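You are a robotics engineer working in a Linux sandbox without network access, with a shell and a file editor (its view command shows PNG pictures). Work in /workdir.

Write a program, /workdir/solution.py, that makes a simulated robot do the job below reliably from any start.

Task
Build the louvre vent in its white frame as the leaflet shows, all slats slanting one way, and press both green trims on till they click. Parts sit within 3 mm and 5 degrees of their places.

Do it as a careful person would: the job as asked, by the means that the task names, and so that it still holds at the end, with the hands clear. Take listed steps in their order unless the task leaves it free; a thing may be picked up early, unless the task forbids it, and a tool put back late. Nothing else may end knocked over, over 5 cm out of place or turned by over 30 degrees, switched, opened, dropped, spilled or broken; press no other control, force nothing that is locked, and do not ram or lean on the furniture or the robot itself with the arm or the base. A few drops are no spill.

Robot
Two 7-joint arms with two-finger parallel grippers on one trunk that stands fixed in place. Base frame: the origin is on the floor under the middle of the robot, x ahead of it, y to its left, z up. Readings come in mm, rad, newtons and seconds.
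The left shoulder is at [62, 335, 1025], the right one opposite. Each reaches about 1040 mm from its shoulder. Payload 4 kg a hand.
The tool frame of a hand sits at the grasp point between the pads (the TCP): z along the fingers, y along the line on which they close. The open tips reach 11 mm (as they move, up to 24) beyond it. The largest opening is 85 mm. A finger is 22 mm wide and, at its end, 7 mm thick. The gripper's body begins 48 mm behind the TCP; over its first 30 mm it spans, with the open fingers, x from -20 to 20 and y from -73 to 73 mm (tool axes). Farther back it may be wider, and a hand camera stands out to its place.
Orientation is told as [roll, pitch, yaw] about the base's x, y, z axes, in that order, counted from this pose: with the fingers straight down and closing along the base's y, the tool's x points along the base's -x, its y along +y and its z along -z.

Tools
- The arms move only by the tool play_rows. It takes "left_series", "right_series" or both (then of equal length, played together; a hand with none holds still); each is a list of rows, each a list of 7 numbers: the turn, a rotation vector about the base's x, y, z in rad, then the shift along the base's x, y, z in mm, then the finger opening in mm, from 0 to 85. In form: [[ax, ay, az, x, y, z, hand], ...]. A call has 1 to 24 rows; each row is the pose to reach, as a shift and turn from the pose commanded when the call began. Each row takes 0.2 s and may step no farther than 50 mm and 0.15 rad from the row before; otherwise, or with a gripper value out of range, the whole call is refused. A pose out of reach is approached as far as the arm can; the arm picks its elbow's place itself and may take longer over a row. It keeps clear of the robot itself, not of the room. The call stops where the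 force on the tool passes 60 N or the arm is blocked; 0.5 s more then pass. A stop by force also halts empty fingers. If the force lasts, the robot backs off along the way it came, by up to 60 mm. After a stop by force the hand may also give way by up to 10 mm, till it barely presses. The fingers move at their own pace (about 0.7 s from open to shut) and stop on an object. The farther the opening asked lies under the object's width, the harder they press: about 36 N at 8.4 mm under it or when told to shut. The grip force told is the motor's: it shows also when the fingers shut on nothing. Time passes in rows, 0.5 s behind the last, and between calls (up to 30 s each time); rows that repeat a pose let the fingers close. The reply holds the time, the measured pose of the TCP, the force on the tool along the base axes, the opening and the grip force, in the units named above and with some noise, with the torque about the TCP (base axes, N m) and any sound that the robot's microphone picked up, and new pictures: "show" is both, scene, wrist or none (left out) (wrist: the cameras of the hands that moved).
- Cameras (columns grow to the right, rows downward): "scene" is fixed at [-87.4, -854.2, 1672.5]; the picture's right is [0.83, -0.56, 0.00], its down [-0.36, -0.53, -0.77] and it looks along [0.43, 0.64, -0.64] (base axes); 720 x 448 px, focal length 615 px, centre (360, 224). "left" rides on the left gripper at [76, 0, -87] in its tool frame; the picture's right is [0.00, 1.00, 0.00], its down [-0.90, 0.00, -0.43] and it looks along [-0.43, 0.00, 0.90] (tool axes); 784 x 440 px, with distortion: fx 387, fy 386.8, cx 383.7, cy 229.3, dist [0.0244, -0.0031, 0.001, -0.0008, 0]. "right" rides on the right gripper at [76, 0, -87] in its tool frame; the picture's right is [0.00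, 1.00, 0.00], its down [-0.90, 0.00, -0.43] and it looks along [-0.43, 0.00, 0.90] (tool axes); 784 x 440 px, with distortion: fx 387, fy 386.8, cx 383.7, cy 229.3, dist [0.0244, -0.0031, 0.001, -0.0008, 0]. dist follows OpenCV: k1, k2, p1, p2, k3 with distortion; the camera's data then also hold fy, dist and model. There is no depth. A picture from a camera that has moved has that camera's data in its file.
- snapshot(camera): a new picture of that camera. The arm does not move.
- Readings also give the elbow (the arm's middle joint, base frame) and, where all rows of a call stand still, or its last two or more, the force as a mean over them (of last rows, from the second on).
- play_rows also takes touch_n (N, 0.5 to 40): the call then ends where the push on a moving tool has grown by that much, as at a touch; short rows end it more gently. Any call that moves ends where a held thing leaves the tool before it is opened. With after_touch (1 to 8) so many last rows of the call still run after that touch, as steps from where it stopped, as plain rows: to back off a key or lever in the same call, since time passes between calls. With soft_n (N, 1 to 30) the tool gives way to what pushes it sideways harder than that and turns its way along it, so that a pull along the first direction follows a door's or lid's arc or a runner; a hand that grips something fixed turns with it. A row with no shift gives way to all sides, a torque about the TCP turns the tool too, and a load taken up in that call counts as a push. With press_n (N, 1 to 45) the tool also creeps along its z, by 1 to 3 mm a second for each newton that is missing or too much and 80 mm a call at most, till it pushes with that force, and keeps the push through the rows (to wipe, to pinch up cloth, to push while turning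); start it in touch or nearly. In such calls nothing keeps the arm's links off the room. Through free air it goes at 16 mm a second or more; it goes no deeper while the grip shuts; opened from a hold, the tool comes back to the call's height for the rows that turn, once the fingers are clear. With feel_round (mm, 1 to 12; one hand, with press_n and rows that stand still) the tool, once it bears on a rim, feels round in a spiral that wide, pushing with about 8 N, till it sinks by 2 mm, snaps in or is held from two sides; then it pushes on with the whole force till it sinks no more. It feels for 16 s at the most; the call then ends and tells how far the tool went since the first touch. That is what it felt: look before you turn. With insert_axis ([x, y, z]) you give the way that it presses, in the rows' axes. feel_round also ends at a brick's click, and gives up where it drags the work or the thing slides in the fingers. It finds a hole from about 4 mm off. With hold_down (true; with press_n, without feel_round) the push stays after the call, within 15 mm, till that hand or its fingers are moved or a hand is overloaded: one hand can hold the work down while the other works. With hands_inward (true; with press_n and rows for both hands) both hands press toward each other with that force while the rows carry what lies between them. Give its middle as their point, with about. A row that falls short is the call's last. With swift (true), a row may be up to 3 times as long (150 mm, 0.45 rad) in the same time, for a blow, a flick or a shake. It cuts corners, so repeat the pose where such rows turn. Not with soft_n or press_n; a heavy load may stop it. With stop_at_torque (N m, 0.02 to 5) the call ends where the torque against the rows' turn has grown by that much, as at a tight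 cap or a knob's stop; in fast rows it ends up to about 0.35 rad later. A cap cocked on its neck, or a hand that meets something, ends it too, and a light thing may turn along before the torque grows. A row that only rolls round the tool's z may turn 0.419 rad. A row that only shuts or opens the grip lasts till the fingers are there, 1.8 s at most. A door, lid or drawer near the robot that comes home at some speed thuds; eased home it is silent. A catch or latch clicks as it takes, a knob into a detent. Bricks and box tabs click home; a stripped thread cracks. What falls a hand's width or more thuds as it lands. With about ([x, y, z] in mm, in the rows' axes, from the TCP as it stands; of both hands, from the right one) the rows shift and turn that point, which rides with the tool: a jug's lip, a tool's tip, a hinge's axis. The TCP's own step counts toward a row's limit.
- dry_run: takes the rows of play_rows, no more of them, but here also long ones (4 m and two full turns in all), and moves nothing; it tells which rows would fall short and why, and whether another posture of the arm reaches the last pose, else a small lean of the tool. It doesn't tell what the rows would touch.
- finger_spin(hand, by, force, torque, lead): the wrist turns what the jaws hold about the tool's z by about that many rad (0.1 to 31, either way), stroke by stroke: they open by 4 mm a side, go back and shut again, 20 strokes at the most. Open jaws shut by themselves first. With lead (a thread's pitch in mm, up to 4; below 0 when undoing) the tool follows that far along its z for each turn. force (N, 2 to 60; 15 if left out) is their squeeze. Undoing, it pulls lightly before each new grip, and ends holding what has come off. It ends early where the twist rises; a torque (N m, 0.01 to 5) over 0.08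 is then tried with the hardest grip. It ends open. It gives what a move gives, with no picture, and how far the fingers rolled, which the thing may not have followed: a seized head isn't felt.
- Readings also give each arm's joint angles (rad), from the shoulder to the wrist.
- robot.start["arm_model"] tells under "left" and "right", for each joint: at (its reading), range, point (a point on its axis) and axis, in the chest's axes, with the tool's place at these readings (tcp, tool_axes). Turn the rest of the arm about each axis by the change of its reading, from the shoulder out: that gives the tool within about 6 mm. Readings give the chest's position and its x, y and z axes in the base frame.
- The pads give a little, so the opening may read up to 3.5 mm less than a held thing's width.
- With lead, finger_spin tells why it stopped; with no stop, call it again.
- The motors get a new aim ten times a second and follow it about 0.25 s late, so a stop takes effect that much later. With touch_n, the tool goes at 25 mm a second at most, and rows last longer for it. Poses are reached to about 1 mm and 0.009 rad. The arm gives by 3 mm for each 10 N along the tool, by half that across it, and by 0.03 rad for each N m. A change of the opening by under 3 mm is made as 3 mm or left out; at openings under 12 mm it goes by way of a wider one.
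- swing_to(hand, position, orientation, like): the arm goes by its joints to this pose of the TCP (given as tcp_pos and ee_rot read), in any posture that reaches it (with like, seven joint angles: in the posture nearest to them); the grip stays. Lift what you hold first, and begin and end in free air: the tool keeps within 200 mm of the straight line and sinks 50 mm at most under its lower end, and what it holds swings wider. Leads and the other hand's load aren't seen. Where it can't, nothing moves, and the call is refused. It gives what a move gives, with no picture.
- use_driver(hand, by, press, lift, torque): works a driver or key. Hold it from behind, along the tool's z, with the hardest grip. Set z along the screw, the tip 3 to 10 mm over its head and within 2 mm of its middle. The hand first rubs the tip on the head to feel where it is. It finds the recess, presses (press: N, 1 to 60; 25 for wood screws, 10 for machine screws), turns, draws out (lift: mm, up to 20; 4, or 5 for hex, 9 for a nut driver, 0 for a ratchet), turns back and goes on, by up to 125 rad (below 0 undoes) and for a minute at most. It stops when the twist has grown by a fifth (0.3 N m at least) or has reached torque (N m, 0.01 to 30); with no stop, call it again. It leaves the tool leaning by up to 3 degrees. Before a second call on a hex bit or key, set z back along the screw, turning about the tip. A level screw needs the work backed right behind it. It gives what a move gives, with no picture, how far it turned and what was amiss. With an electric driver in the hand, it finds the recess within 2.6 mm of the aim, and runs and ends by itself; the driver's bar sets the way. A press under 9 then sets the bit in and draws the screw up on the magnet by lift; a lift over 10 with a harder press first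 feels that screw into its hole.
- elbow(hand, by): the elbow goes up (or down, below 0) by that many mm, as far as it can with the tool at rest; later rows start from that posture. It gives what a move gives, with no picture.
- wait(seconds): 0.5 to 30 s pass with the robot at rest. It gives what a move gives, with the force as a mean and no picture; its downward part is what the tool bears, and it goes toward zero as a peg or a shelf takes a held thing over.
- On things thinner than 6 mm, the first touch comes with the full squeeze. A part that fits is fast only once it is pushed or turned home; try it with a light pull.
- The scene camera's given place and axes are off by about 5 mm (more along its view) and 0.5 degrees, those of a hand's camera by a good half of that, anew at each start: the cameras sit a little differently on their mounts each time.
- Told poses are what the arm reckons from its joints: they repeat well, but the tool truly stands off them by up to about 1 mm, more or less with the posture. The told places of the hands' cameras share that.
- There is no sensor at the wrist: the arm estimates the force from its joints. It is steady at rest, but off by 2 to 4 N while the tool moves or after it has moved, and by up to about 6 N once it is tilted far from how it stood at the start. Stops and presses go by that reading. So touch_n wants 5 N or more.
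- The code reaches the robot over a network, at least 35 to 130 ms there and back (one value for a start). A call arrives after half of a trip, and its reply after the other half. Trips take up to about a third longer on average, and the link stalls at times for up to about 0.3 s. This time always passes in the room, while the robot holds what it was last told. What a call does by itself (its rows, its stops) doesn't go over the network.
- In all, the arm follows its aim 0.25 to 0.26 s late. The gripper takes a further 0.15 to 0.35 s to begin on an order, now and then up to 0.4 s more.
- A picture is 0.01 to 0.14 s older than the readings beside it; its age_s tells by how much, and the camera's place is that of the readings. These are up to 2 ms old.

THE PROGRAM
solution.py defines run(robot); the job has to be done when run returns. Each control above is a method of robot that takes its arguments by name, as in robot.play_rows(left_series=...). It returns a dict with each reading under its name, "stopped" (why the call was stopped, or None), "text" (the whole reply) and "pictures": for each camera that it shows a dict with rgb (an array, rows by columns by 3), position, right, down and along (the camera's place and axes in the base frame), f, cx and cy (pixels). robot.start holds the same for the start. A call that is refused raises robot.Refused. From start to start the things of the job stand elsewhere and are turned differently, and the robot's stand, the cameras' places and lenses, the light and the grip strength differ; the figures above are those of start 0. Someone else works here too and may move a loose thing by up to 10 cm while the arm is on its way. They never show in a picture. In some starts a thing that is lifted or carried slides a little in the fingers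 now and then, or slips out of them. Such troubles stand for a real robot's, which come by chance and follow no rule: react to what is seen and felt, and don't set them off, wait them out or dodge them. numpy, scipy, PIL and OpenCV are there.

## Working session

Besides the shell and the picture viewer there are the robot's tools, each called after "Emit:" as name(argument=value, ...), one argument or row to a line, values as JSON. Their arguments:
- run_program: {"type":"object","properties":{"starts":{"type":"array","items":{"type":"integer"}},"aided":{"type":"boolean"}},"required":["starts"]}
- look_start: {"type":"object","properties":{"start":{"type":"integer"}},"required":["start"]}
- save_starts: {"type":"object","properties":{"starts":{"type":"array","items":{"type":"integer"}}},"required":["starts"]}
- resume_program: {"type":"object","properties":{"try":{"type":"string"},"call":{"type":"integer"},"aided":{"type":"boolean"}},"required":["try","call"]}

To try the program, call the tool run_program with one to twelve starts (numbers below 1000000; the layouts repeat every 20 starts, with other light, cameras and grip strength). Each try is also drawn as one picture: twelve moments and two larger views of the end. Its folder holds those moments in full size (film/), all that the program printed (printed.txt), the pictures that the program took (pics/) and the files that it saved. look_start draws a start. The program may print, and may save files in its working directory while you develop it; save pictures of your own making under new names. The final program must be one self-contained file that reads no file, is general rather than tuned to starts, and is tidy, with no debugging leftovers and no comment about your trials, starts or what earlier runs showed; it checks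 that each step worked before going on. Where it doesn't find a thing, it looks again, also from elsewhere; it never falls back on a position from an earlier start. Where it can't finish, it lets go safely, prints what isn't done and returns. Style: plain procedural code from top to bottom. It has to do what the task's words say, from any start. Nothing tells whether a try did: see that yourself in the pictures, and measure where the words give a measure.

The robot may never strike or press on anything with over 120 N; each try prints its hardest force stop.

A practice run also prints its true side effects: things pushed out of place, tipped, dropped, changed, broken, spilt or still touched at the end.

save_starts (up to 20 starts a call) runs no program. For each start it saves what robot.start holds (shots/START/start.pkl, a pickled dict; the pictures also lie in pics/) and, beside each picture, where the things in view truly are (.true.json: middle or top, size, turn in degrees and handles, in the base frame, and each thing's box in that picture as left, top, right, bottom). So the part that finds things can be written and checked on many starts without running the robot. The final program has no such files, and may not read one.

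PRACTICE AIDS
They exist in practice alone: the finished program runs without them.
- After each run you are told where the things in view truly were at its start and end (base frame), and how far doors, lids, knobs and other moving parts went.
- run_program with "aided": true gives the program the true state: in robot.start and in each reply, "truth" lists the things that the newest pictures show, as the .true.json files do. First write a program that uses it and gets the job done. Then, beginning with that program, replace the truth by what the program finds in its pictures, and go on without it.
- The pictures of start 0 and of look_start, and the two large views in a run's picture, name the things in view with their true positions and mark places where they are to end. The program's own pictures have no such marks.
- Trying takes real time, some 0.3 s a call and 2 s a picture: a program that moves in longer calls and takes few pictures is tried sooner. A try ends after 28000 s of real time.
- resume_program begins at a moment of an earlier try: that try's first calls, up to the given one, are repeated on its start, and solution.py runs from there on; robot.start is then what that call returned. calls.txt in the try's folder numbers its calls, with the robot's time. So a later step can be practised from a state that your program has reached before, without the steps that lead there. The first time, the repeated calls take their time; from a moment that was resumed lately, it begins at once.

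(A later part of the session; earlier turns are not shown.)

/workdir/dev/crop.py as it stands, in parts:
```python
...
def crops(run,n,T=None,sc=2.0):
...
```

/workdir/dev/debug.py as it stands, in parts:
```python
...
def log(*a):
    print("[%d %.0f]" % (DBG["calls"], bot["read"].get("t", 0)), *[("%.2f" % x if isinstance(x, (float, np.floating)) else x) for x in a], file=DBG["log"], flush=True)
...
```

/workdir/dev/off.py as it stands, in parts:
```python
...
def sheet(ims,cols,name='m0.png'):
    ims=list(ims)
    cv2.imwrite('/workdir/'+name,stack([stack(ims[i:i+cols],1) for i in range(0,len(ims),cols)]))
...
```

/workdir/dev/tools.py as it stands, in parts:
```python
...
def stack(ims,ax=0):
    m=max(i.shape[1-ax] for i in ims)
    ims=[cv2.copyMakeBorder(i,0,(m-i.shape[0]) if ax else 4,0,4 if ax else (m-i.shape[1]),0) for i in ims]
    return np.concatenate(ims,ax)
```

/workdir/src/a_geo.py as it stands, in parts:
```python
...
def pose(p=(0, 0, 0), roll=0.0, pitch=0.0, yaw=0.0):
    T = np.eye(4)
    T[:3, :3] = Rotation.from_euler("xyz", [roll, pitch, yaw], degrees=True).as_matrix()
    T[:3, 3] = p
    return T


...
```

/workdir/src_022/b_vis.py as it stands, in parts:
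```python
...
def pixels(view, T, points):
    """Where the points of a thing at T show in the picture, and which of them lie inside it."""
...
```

```bash
cd /workdir && dev/lg 024_start26 "STEP holder near" "anchor\|refine\|fallen\|bred" | sed 's/np.float64//; s/array//; s/  */ /g' | head -30; echo; dev/lg 024_start27 "STEP holder far" "anchor\|refine\|fallen\|bred" | sed 's/np.float64//; s/array//; s/  */ /g' | head -60
```

```text
[61 138] STEP holder near
[61 138] plan holder loose 0 ((2.8), 'right', 0, ([ 0. , 0. , 0. , 12. , 43.69, 9.5 , 264.18]))
[65 146] near look holder loose 0 0.99 [ 0.22 0.73 0.44 -0. -0. 0.12]
[68 150] still there 0.99 0.97 [-0.07 0.06 0.16 0.11 -0.02 0.01]
[69 152] at grip [ 0.27 -0.48 0.03 0.14 -0.06 -0.01] [0.8, -0.4, 1.3]
[70 152] still there 0.93 0.97 [ 0.01 -0.09 0.18 -0.07 0. -0.04]
[71 154] gap 12.00 36.00 [0.4, -0.6, 2.0]
[71 154] way out [np.int64(0), np.int64(5), np.int64(10), np.int64(15), np.int64(20), np.int64(25)]
[72 156] reply play_rows ['stopped in row 7 (right hand): the held thing left the tool; the commanded pose is now the measured one']
[72 156] LOST holder [-219.86 -21.22 87.34 0.05 -0.14 -5.75]
[73 157] reply play_rows ['heard: thud, thud']
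[84 178] FOUND holder 0.60 [ -31.61 -8.25 -0.57 0.08 0.49 -179.57] up [-0. -0.01 1. ]
[93 224] FOUND holder 0.60 [ 16.21 10.05 -1.64 -0.09 -0.58 180. ] up [-0. -0.01 1. ]
[93 224] plan holder loose 0 ((2.7), 'right', 0, ([ 0. , 0. , 0. , 12. , 21.37, 9.5 , 90.03]))
[95 256] near look holder loose 0 0.69 [ 3.31 -10.17 0.21 -0.05 0.03 -179.96]
[95 256] plan holder loose 0 ((3.2), 'right', 0, ([ 0. , 10. , 0. , 12. , 20.2 , 9.5 , 90.07]))
[97 258] near look holder loose 0 0.42 [ 0.53 -2.2 -0.44 -0. -0.09 -179.82]
[97 258] plan holder loose 0 ((2.7), 'right', 0, ([ 0. , 0. , 0. , 12. , 21.17, 9.5 , 90.25]))
[99 261] near look holder loose 0 0.40 [ -0. -5.53 0.83 0. -0.14 -179.83]
[108 276] FOUND holder 0.60 [ 15.36 8.44 -0.68 -0.15 -0.25 -179.88] up [0. 0. 1.]
[108 276] plan holder loose 0 ((3.2), 'right', 0, ([ 0. , 0. , 0. , 12. , 22.36, 9.5 , 90.15]))
[111 313] near look holder loose 0 0.43 [ 1.38 10.08 -0.45 0.01 -0.16 179.91]
[111 313] plan holder loose 0 ((3.4), 'right', 0, ([ 0. , 10. , 0. , 12. , 20.27, 9.5 , 90.05]))
[113 315] near look holder loose 0 0.49 [ 0. -7.39 0.23 -0. 0.17 -179.78]
[113 315] plan holder loose 0 ((2.8), 'right', 0, ([ 0. , 0. , 0. , 12. , 22.25, 9.5 , 90.28]))
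[115 317] near look holder loose 0 0.44 [ 0.01 -4.43 0.07 0. -0.02 179.68]
[119 327] still there 0.68 0.94 [-0.37 -0.81 0.35 0.23 -0.07 0.11]
[120 329] at grip [-0.04 -0.25 0.01 -0.08 -0.12 0.19] [0.4, -1.1, 1.0]
[121 330] still there 0.68 0.95 [-0.51 -1.55 0.68 -0.08 -0.12 0.03]
[122 332] gap 0.00 27.00 [0.5, -1.0, 0.9]

[34 94] STEP holder far
[34 94] plan holder loose 0 ((3.7), 'left', 0, ([ 0. , -10. , 0. , 12. , 42.44, 9.5 , 268.57]))
[38 100] near look holder loose 0 0.94 [ 0.07 -0.22 -0.18 0.09 0. 0.01]
[41 104] still there 0.91 0.97 [-0.1 -0.1 0.33 0.08 -0.01 -0. ]
[42 106] at grip [ 0.1 -0.26 0.44 0.11 0.01 -0.16] [1.7, -0.3, 0.3]
[43 106] still there 0.84 0.76 [ 0.23 -0.26 0.47 -0.04 0.04 -0.02]
[44 108] gap 11.90 30.80 [1.4, -0.2, 0.4]
[44 108] way out [np.int64(0), np.int64(5), np.int64(10), np.int64(15), np.int64(20), np.int64(119)]
[50 118] held holder 0.70 0.74 0.85 [ 0.03 -0.36 0.39 -0.12 -0.12 0.01] [-0.17 0.19 -0.18 -0.09 -0.13 0.12] [0.16 0.48 0.29]
[50 118] slid [-0.03 0.16 0.3 0.24 0.25 0.08]
[51 121] before [ 0.06 0.49 36.06 -0.06 0. -0.03] [0.2, 0.8, -2.0]
[53 130] after [ 0.78 0.01 0.46 0.05 -0.11 -0.02] [-0.3, 0.8, 2.0]
[55 131] seated holder 0.65 [-0.04 -0.17 0.56 0.03 -0.3 0.02] [0.56 0.51 0.8 ]
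[59 138] seated holder 0.80 [-0.16 -0.06 0.03 -0.01 -0.4 0.01] [0.68 0.72 0.88]
[59 138] cpu 19.11 real 132.50
[59 138] STEP holder near
[59 138] plan holder loose 1 ((2.2), 'left', 0, ([ 0. , 0. , 0. , 12. , 43.7 , 9.5 , 267.84]))
[63 146] near look holder loose 1 0.98 [ 0.12 -0.26 0.05 0.03 -0.01 0.06]
[66 150] still there 0.95 0.97 [ 0.07 -0.26 0.1 -0.02 0.01 -0.01]
[67 152] at grip [ 0.34 0.23 0.21 0.21 -0.15 -0.33] [0.6, -0.1, 0.0]
[68 153] still there 0.89 0.97 [-0.14 -0.39 0.07 -0.1 -0.03 -0.03]
[69 154] gap 11.90 30.70 [0.6, 0.0, 0.3]
[69 154] way out [np.int64(0), np.int64(5), np.int64(10), np.int64(15), np.int64(119), np.int64(25)]
[75 163] held holder 0.70 0.79 0.87 [-0.01 -0.14 0.44 -0. 0.02 -0.01] [-0.04 0.21 -0.12 -0.02 0.02 0.01] [0.19 0.56 0.34]
[75 163] slid [-0.06 0.56 0.32 -0.06 0.02 -0.09]
[76 166] before [-0.58 -0.3 36.62 0.01 -0.06 -0.2 ] [1.1, 0.9, -1.2]
[78 174] after [ 0.52 -0.09 0.12 0.13 -0.06 0.26] [0.0, 2.1, 2.9]
[80 176] seated holder 0.71 [ 0.34 -0.37 0.26 -0.03 -0.19 0.28] [0.56 0.6 0.83]
[84 182] seated holder 0.78 [ 0.39 -0.13 0.09 -0.01 -0.12 0.14] [0.78 0.68 0.71]
[84 182] cpu 22.03 real 169.89
[84 182] STEP slat 1
[84 182] plan slat loose 0 ((2.2), 'right', 0, ([ 0. , 0. , 0. , 12. , 40. , 16. , 89.85]))
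[88 190] near look slat loose 0 0.84 [ 1.42 0. -0.29 0. -0.04 0.03]
[91 193] still there 0.84 0.98 [-0.54 -0.13 -0.01 0. -0.11 -0.1 ]
[92 195] at grip [-0.16 -0.01 0.34 -0.07 -0.07 0.17] [1.7, 1.1, 1.7]
[93 196] still there 0.85 0.97 [ 0.08 -0.22 0.1 -0.04 0.04 0.1 ]
[94 197] gap 2.80 25.70 [1.8, 0.9, 1.7]
[94 197] way out [np.int64(0), np.int64(5), np.int64(438), np.int64(375), np.int64(74), np.int64(25)]
[95 199] reply play_rows ['stopped in row 6 (right hand): the held thing left the tool; the commanded pose is now the measured one']
[95 199] LOST slat [-158.04 -301.89 88.49 -0.18 -0.24 -0.05]
[106 215] FOUND slat 0.72 [-159.43 -297.2 2.11 0.14 0.04 -0.73] up [-0. 0. 1.]
[106 215] plan slat loose 0 ((2.2), 'right', 0, ([ 0. , 0. , 0. , 12. , 34.26, 16. , 89.2 ]))
[110 242] near look slat loose 0 0.78 [ 2.72 -1.11 0.39 0.05 0.07 0.42]
[113 246] still there 0.87 0.98 [-1.19 -0.38 0.11 0.04 -0.19 -0.18]
[114 248] at grip [ 0.18 0.69 0.95 -0.12 0.08 -0.06] [0.4, 1.4, 1.1]
[115 248] still there 0.76 0.97 [-0.14 -0.03 0.25 0. -0.01 0.14]
[116 250] gap 2.80 25.80 [0.8, 1.2, 0.9]
[116 250] way out [np.int64(0), np.int64(5), np.int64(1120), np.int64(936), np.int64(79), np.int64(25)]
[122 264] held slat 0.70 0.73 0.41 [-0.03 -1.5 0.2 0.21 -0.04 -0.01] [-0.03 -0.24 0.02 0.06 -0.01 -0. ] [0.26 0.23 0.15]
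[122 264] held slat 2.50 0.78 0.72 [-0.01 -2.03 6.59 -0.02 0.01 -0.02] [-0.05 -0.04 0.04 -0. -0.02 0. ] [0.26 0.2 0.12]
[122 264] slid [-1.45 0.1 6.19 0.03 -0.2 -0. ]
[122 264] JAM
[124 268] lay down [-160. 20. 0. 0. 0. 180.]
[128 278] reply play_rows ["stopped in row 11 (right hand): TOUCH"]
[141 302] not found slat 0.51 [-298.79 92.97 15.96 -0.83 114.75 -0.75] up [-0.91 -0.02 -0.42]
[150 335] not found slat 0.25 [-320.74 5.93 0.12 69.96 71.52 -69.9 ] up [-1. -0.03 -0.03]
[159 369] not found slat 0.54 [-302.56 93.4 1.21 -0.03 95.78 -0.09] up [-0.99 -0. -0.1 ]
[168 402] not found slat 0.19 [-321.08 -35.85 -0.13 -67.91 71.49 70.51] up [-1. 0.04 -0. ]
[176 426] not found slat 0.44 [-301.34 -36.59 8.94 -0.16 106.55 -0.35] up [-0.96 -0.01 -0.28]
[185 462] not found slat 0.18 [-320.6 49.16 0.56 -66.97 69.87 69. ] up [-1. 0.01 0.02]
```

```bash
cd /workdir && F="anchor\|refine\|fallen\|bred\|way out"; C() { sed 's/np.float64//; s/array//; s/  */ /g'; }; dev/lg 024_start23 "STEP screen" "$F" | C | head -42; echo; dev/lg 024_start24 "STEP trim far" "$F" | C | head -24; echo;  dev/lg 024_start20 "STEP trim far" "anchor\|fallen\|bred\|way" | C | head -22
```

```text
[10 38] STEP screen
[10 38] plan screen loose 0 ((2.7), 'left', 0, ([ 0. , 0. , 0. , 12. , 15. , 12.5 , 193.46]))
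[13 56] near look screen loose 0 0.96 [ 0.35 0.04 -0.19 0.03 0.03 -0.14]
[16 60] still there 0.75 0.66 [ 2.56 -0.01 0.02 0.05 -0.11 -0.14]
[17 62] at grip [-0.2 0.4 -0.9 0.24 -0.05 0.15] [0.3, 0.1, -0.3]
[18 62] still there 0.84 0.74 [ 0.41 -0. 0.25 0.1 -0.04 0.01]
[19 64] gap 12.00 31.20 [0.2, 0.6, 0.5]
[25 75] held screen 0.70 0.94 0.03 [ 0.05 0.01 0.53 -0.02 -0.07 0.06] [ 0.01 0.04 0.03 -0.05 -0.04 0.05] [0.11 0.94 0.29]
[25 75] held screen 2.50 0.94 0.03 [ 0.04 0.02 0.63 -0.12 -0.08 0.06] [ 0. -0.02 0.01 -0.04 -0.03 0.04] [0.11 1.32 0.29]
[25 75] held screen 7 0.93 0.03 [ 0.05 -2.31 0.64 -0.13 -0.08 0.06] [ 0. -0.12 0.01 -0.04 -0.03 0.04] [0.11 1.18 0.3 ]
[25 75] slid [-0.11 0.05 0.11 0.1 0.13 0.12]
[26 79] before [ 0.1 -0.52 36.7 -0.08 -0.1 0.01] [0.0, -0.2, -2.5]
[28 87] reply play_rows ["stopped in row 8 (left hand): TOUCH"]
[28 87] after [ 1.06 0.78 10.5 0.49 -0.22 0.06] [-0.2, 0.6, 1.5]
[28 87] MISS screen
[31 90] held screen 0.70 0.32 0.05 [-0.13 -0.02 0.62 -0.09 -0.1 0.07] [ 0.34 -0.01 0.77 -0.07 -0.05 0.18] [0.15 0.87 0.65]
[31 90] held screen 2.50 0.39 0.05 [ 0.01 -0.46 7.89 2.08 -0.04 0.03] [-0.07 -0.06 -0.58 -0.12 -0.04 0.03] [0.15 1.07 0.58]
[31 90] held screen 7 0.38 0.54 [ -0. -32.07 6.77 2.31 -0.01 0.02] [-0.08 -0.1 -0.36 -0.17 -0.04 0. ] [0.13 0.57 0.52]
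[34 94] held screen 0.70 0.31 0.04 [-0.1 0.05 0.74 -0.14 -0.14 0.11] [ 0.1 -0.1 1.14 -0.15 -0.02 0.05] [0.15 0.89 0.64]
[34 94] held screen 2.50 0.40 0.05 [-0.02 -0.44 7.83 2.09 -0.03 0.01] [-0.1 -0.07 -0.61 -0.11 -0.05 0.05] [0.15 1.08 0.58]
[34 94] held screen 7 0.39 0.56 [ -0.04 -31.73 6.51 2.47 -0.01 -0.01] [-0.11 -0.21 -0.31 -0.22 -0.05 0. ] [0.13 0.57 0.53]
[34 94] slid [32.72 0.18 7.54 0.06 -2.12 -0. ]
[34 94] JAM
[36 99] lay down [-160. -20. -3. 0. 0. 180.]
[40 109] SHORT left [-0.49 1.62 29.17 -0.51 -0.85 0.08]
[41 110] reply play_rows ['stopped in row 2 (left hand): the force on the tool passed its limit at 75 N (the readings are from after the stop); the
[42 111] reply play_rows ["stopped in row 4 (left hand): TOUCH"]
[54 134] FOUND screen 0.99 [-157.63 -130.68 47.72 -1.41 -0.18 0.26] up [ 0. -0.02 1. ]
[63 167] FOUND screen 0.98 [-157.77 -130.41 47.82 -1.42 -0.32 0.21] up [ 0.01 -0.02 1. ]
[63 167] plan screen loose 0 ((2.9), 'left', 0, ([ 0. , 0. , 0. , 12. , 15. , 12.5 , 90.26]))
[67 199] near look screen loose 0 0.96 [ 0.64 -0.1 0.18 -0.01 0.07 -0.04]
[70 203] still there 0.99 0.97 [-0.12 0. 0.06 -0.09 0.03 0.03]
[71 204] at grip [-0.39 0.23 -0.3 -0.07 -0.06 0.11] [-1.4, -0.7, -0.4]
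[72 205] still there 0.97 0.95 [-0.18 0. 0.23 -0.12 -0.01 -0.03]
[73 207] gap 12.00 30.90 [-1.4, -0.7, -0.1]
[80 221] held screen 0.70 0.99 0.79 [-0.05 -0.45 0.39 -0.01 0.09 0.05] [-0. -0.14 -0.04 -0.01 0.02 0.01] [0.1 0.48 0.26]
[80 221] slid [-0.6 0.23 -0.44 0.08 0.03 0.12]
[81 225] before [ 0.25 -0.46 36.56 -0.15 -0.03 0. ] [-0.5, -0.8, -1.4]
[83 232] after [-0.71 0.11 0.26 -0.2 0.08 -0.06] [-0.4, 1.5, 3.8]
[85 234] seated screen 1.00 [-0.69 0.01 0.18 -0.09 0.08 -0.02] [1. 0.99 1. ]
[89 240] seated screen 1.00 [-0.6 0.5 -0.05 0.18 -0. -0.02] [1. 1. 1.]
[89 240] cpu 61.48 real 258.48

[262 499] STEP trim far
[262 499] plan trim loose 0 ((3.2), 'left', 0, ([-16.67, 0. , 0. , 12. , 11.86, 9.5 , 186.51]))
[267 512] near look trim loose 0 0.99 [-0.3 -0.24 -1.01 0.07 0. 0.12]
[270 515] still there 0.90 0.96 [-0.18 0. -0.46 0.13 -0. 0.01]
[271 517] at grip [-0.16 0.35 0.07 -0.15 -0.06 -0.16] [-0.8, -0.7, -0.2]
[272 518] still there 0.84 0.95 [ 0.1 0. -0.15 0.12 0.01 -0.02]
[273 520] gap 20.80 27.40 [-0.4, -0.7, -0.3]
[279 530] held trim 0.70 0.57 0.75 [-0.18 0.73 0.27 -0.04 -0.02 -0.33] [-0.33 0. 0.26 0.01 -0.03 -0.11] [0.21 0.73 0.78]
[279 530] held trim 2.50 0.89 0.76 [-0.11 3.74 0.34 1.27 0.01 -0.24] [-0.39 -0.49 0.28 -0.15 0.02 -0.03] [0.22 1.02 0.86]
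[279 530] slid [-2.74 0.57 0.21 -0.03 -1.12 -0.27]
[280 532] before [ 0.44 0.11 9.92 0.15 -0.08 -0.04] [-0.5, 0.4, -0.8]
[282 538] SHORT left [ 0.72 -0.61 7.95 0.14 0.14 -0.16]
[283 540] reply play_rows ["stopped in row 2 (left hand): TOUCH"]
[283 540] after [ 0.39 -0.68 5.88 -0.25 -0.14 -0.1 ] [-1.1, 0.1, 1.5]
[283 540] MISS trim
[286 542] held trim 0.70 0.63 0.78 [-0.26 -0.41 -0.81 0.43 -0.07 -0.16] [-0.17 -0.04 -0.03 0.04 0. -0.01] [0.23 0.7 0.78]
[286 542] slid [-2.06 0.53 -0.77 0.07 -1.59 -0.17]
[287 544] before [-0.25 0.06 9.55 0.21 0.05 0.51] [-0.6, -0.4, -1.5]
[289 550] SHORT left [-1.53 -1.05 5.52 0.07 -0.1 0. ]
[290 552] reply play_rows ["stopped in row 2 (left hand): TOUCH"]
[290 552] after [ 0.29 1.81 2.42 0.1 0.1 -0. ] [-0.8, 0.3, -1.5]
[292 553] seated trim 0.77 [ 1.35 1.21 1.23 -0.45 0.17 -0.01] [0.77 0.32 0.8 ]
[296 558] seated trim 0.86 [ 0.08 0.27 -0.27 -0.11 0.18 -0.02] [0.59 0.97 0.74]
[300 566] reply play_rows ['heard: snap', "stopped in row 13 (left hand): TOUCH"]

[283 548] STEP trim far
[283 548] plan trim loose 0 ((3.3), 'left', 0, ([ 16.67, 0. , 0. , 12. , 11.85, 9.5 , 179.97]))
[288 560] refine trim 0.99 0.97 0.00 [-40.36 201.37 -0.99 -0.04 0.01 -90.04] [0.11 1.36 0.96]
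[288 560] near look trim loose 0 0.99 [ 0.6 -0.65 -0.88 0.04 0. -0.04]
[291 564] still there 0.01 0.00 [ 0.22 -0. 0.02 0. 0.01 -0.03]
[300 580] FOUND trim 0.98 [ 51.58 237.98 0.17 0.66 -0.71 89.03] up [ 0.02 -0. 1. ]
[308 608] FOUND trim 0.98 [ 51.81 237.98 0.19 0.61 -0.58 89. ] up [0.01 0. 1. ]
[308 608] plan trim loose 0 ((2.7), 'left', 0, ([ 0. , 0. , 0. , 12. , 11.87, 9.5 , 178.98]))
[311 629] refine trim 0.99 0.97 0.00 [ 52.27 237.72 -0.64 0.57 -0.62 88.89] [0.12 1.27 0.98]
[311 629] near look trim loose 0 0.99 [-0.26 -0.47 -0.83 -0.05 -0. -0.11]
[314 633] still there 0.95 0.96 [-0.11 -0. -0.38 -0.19 -0.01 0.04]
[315 635] at grip [-0.25 -0.16 -0.19 0.04 -0.03 -0.08] [0.3, -0.6, 2.1]
[316 636] still there 0.77 0.95 [-0.13 -0. -0.18 -0.18 -0.01 0. ]
[317 637] gap 20.80 38.60 [0.0, -0.3, 1.7]
[323 648] held trim 0.70 0.95 0.76 [-0.03 -0.24 0.62 0.18 0.07 0.16] [-0.06 -0.08 0.02 -0.01 0.07 0.03] [0.21 0.72 0.74]
[323 648] slid [-0.4 -0.03 0.64 0.14 0.17 0.19]
[324 650] before [-0.26 -0.38 9.8 -0.02 0.25 0.2 ] [0.9, -1.1, -0.6]
[326 656] after [ 0.23 0.14 0.4 0.03 -0.38 -0.08] [0.8, 0.7, 3.0]
[328 658] seated trim 0.88 [ 0.07 0.12 0.31 -0.02 0.17 -0.09] [0.85 0.94 0.82]
[332 664] seated trim 0.87 [ 0.11 0.26 0.37 0.04 0.36 -0.09] [0.87 0.96 0.77]
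[336 672] reply play_rows ['heard: snap', "stopped in row 14 (left hand): TOUCH"]
[336 672] press 30 True [ 0.61 -0.17 0.13] [-0.3, 0.1, 2.6]
```

View /workdir/runs/024_start26/film.png

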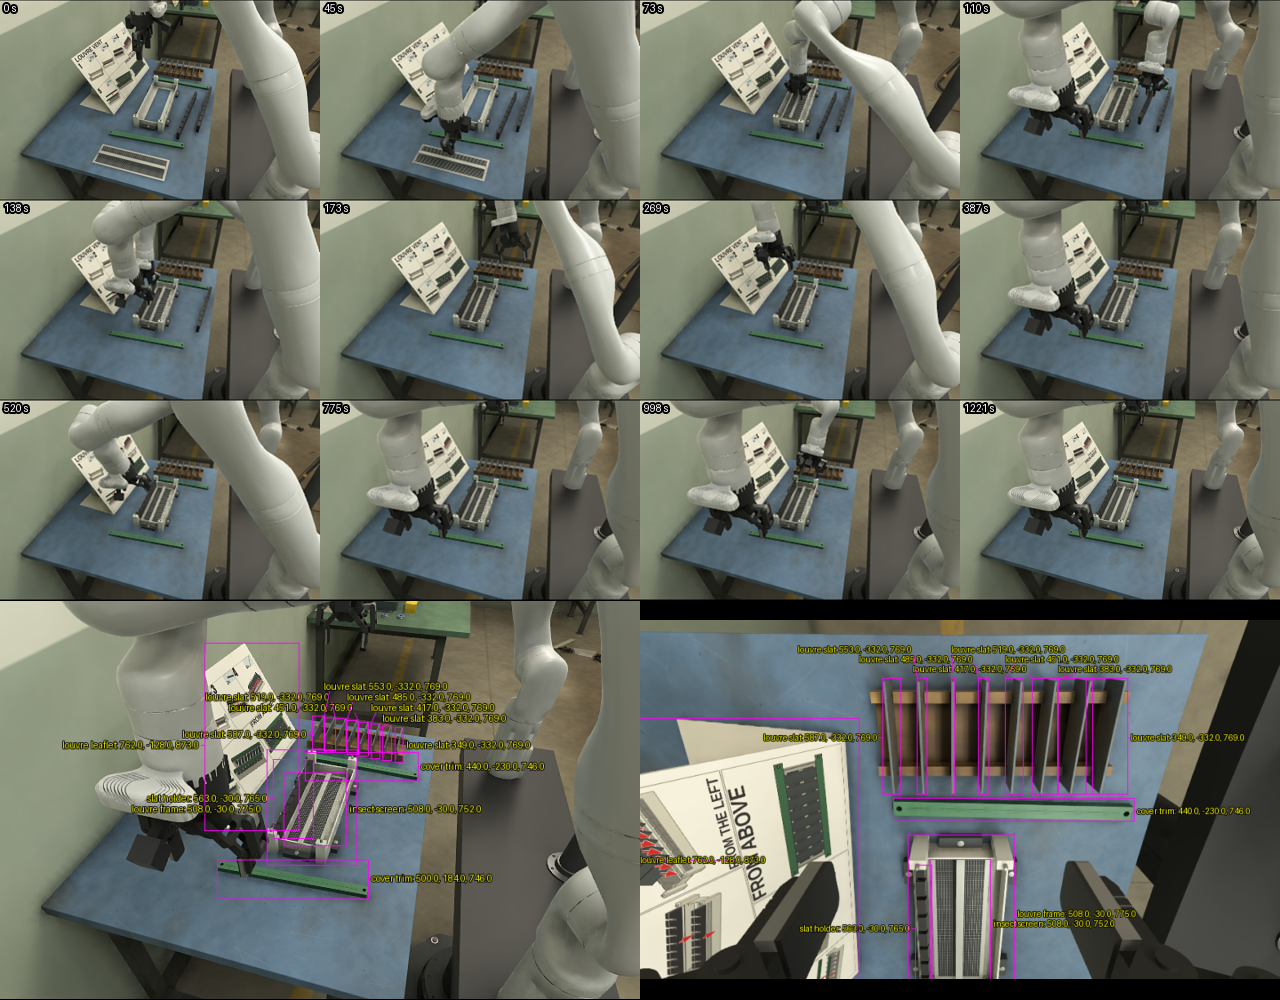

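```bash
cd /workdir && ls runs/024_start27/f*.pkl | xargs -n1 basename | tr '\n' ' '; python3 - <<'E'
from dev.crop import *
import re
run='024_start27'
ns=[int(p[-7:-4]) for p in sorted(glob.glob('runs/%s/f*.pkl'%run))]
n=[n for n in ns if V(run,n)['call']>128][0]
F=V(run,n)['placed']['frame']
m=[k for k in ns if 95<V(run,k)['call']<106][0]
sheet(crops(run,n,F@pose((-160,20,0)),1.0)+crops(run,m,None,2.0),4)
R={}
for p in glob.glob('runs/0[12][0478]_*/log.txt'):
    last=None
    for l in open(p):
        w=l.split()
        if len(w)>3 and w[2]=='held': last=(w[3],float(w[4]),float(w[5]),float(w[6]),p[5:17],w[0])
        elif last and len(w)>3 and w[2]=='after':
            z=float(re.findall(r'\[([^\]]*)\]',l)[1].split()[2]); R.setdefault(last[0],[]).append((last[2],last[3],z,last[4],last[5])); last=None
for k,v in R.items():
    a=np.array([x[:3] for x in v]); ok=a[:,2]<2.5
    print(k,len(v),ok.sum(),'held',np.percentile(a[ok,0],[0,2,10,50]),'seen',np.percentile(a[ok,1],[0,2,10,50]))
    print('   low',[x for x in v if min(x[:2])<0.5][:14])
E
```

```text
f008.pkl f010.pkl f012.pkl f017.pkl f019.pkl f021.pkl f026.pkl f028.pkl f030.pkl f035.pkl f042.pkl f044.pkl f048.pkl f052.pkl f056.pkl f060.pkl f064.pkl f068.pkl f072.pkl f076.pkl f080.pkl f084.pkl f088.pkl f092.pkl f096.pkl f100.pkl f104.pkl f113.pkl f119.pkl f127.pkl f134.pkl f138.pkl f142.pkl f149.pkl f157.pkl screen 39 35 held [0.15 0.59 0.89 0.96] seen [0.02 0.54 0.79 0.79]
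   low [(0.93, 0.03, 10.5, '024_start23/', '[25'), (0.15, 0.02, -1.67, '010_start0/l', '[22')]
holder 129 71 held [0.52 0.56 0.68 0.79] seen [0.46 0.5  0.63 0.82]
   low [(0.24, 0.68, 32.87, '020_start11/', '[134'), (0.74, 0.46, 0.03, '024_start29/', '[78'), (0.4, 0.61, 32.82, '024_start31/', '[96')]
slat 234 221 held [0.35 0.48 0.62 0.79] seen [0.38 0.47 0.58 0.76]
   low [(0.48, 0.94, 23.8, '018_start18/', '[164'), (0.32, 0.79, 24.17, '018_start18/', '[169'), (0.4, 0.82, 24.05, '018_start18/', '[174'), (0.91, 0.48, 0.26, '018_start15/', '[114'), (0.92, 0.49, 0.18, '018_start15/', '[234'), (0.85, 0.49, -0.48, '018_start16/', '[121'), (0.77, 0.45, 0.82, '018_start19/', '[220'), (0.87, 0.43, 0.48, '024_start30/', '[103'), (0.98, 0.47, 0.44, '024_start30/', '[191'), (0.73, 0.47, 0.12, '024_start30/', '[235'), (0.41, 0.78, 0.49, '018_start5/l', '[114'), (0.57, 0.38, 0.61, '018_start5/l', '[174'), (0.38, 0.63, 0.31, '018_start5/l', '[215'), (0.49, 0.84, 0.17, '017_start1/l', '[245')]
trim 49 46 held [0.63 0.68 0.82 0.94] seen [0.7  0.71 0.71 0.8 ]
   low []
```

View /workdir/m0.png

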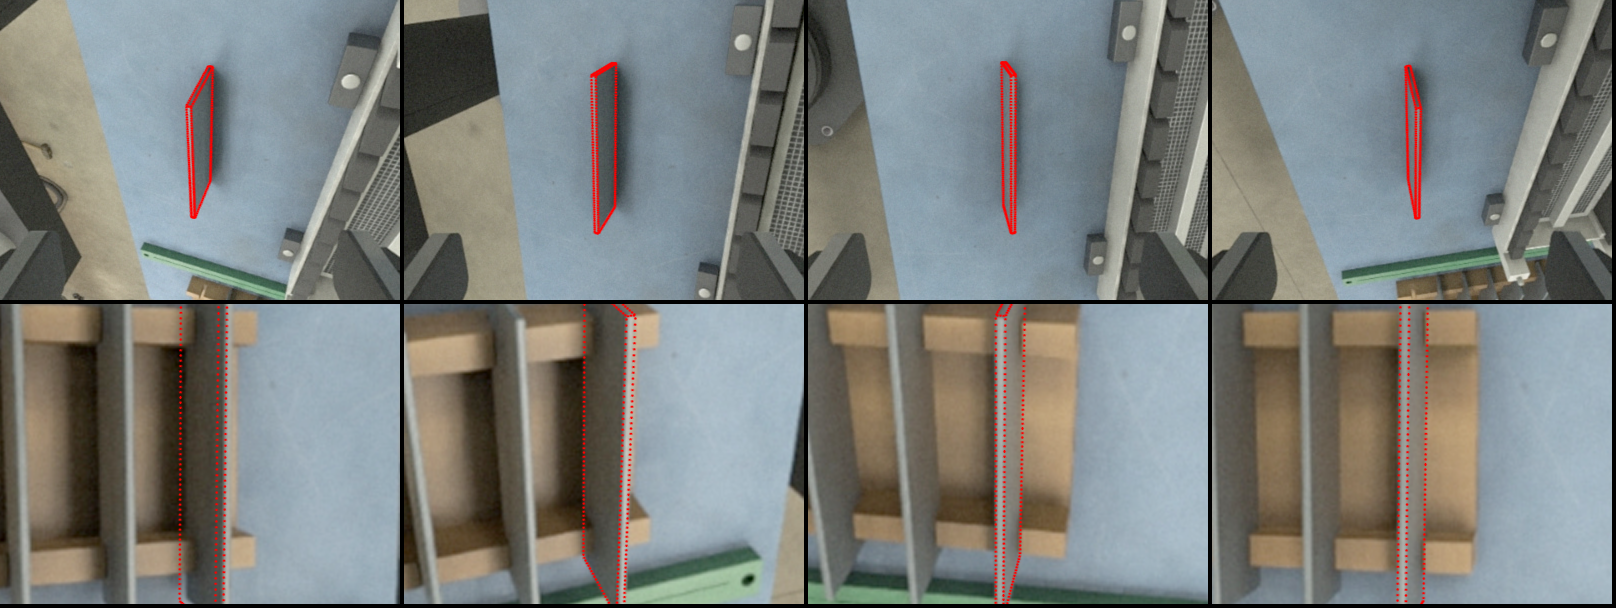

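```bash
cd /workdir && python3 - <<'E'
from dev.off import *
ims=[]
for s in (20,22,26,27,31,25):
    run='024_start%d'%s; F=V(run,6)['placed']['frame']; out=np.zeros((330,330,3),np.uint8)
    for n in (1,2):
        v=V(run,n); xs=np.arange(-500,490,3.); ys=np.arange(-660,660,4.)
        P=np.stack(np.broadcast_arrays(xs[:,None],ys,0),-1).reshape(-1,3)
        q,ok=pixels(v,F,P); q=np.rint(q[ok]).astype(int); o=out.reshape(-1,3); o[ok]=v['rgb'][q[:,1],q[:,0],::-1]
    out=cv2.resize(out,(528,396))
    for x in (-300,-250): cv2.line(out,(0,int((x+500)*.4)),(528,int((x+500)*.4)),(0,0,255),1)
    for y in (-500,-400,500,600): cv2.line(out,(int((y+660)*.4),0),(int((y+660)*.4),396),(0,0,255),1)
    ims.append(out)
sheet(ims,3)
E
```

```text
(no output)
```

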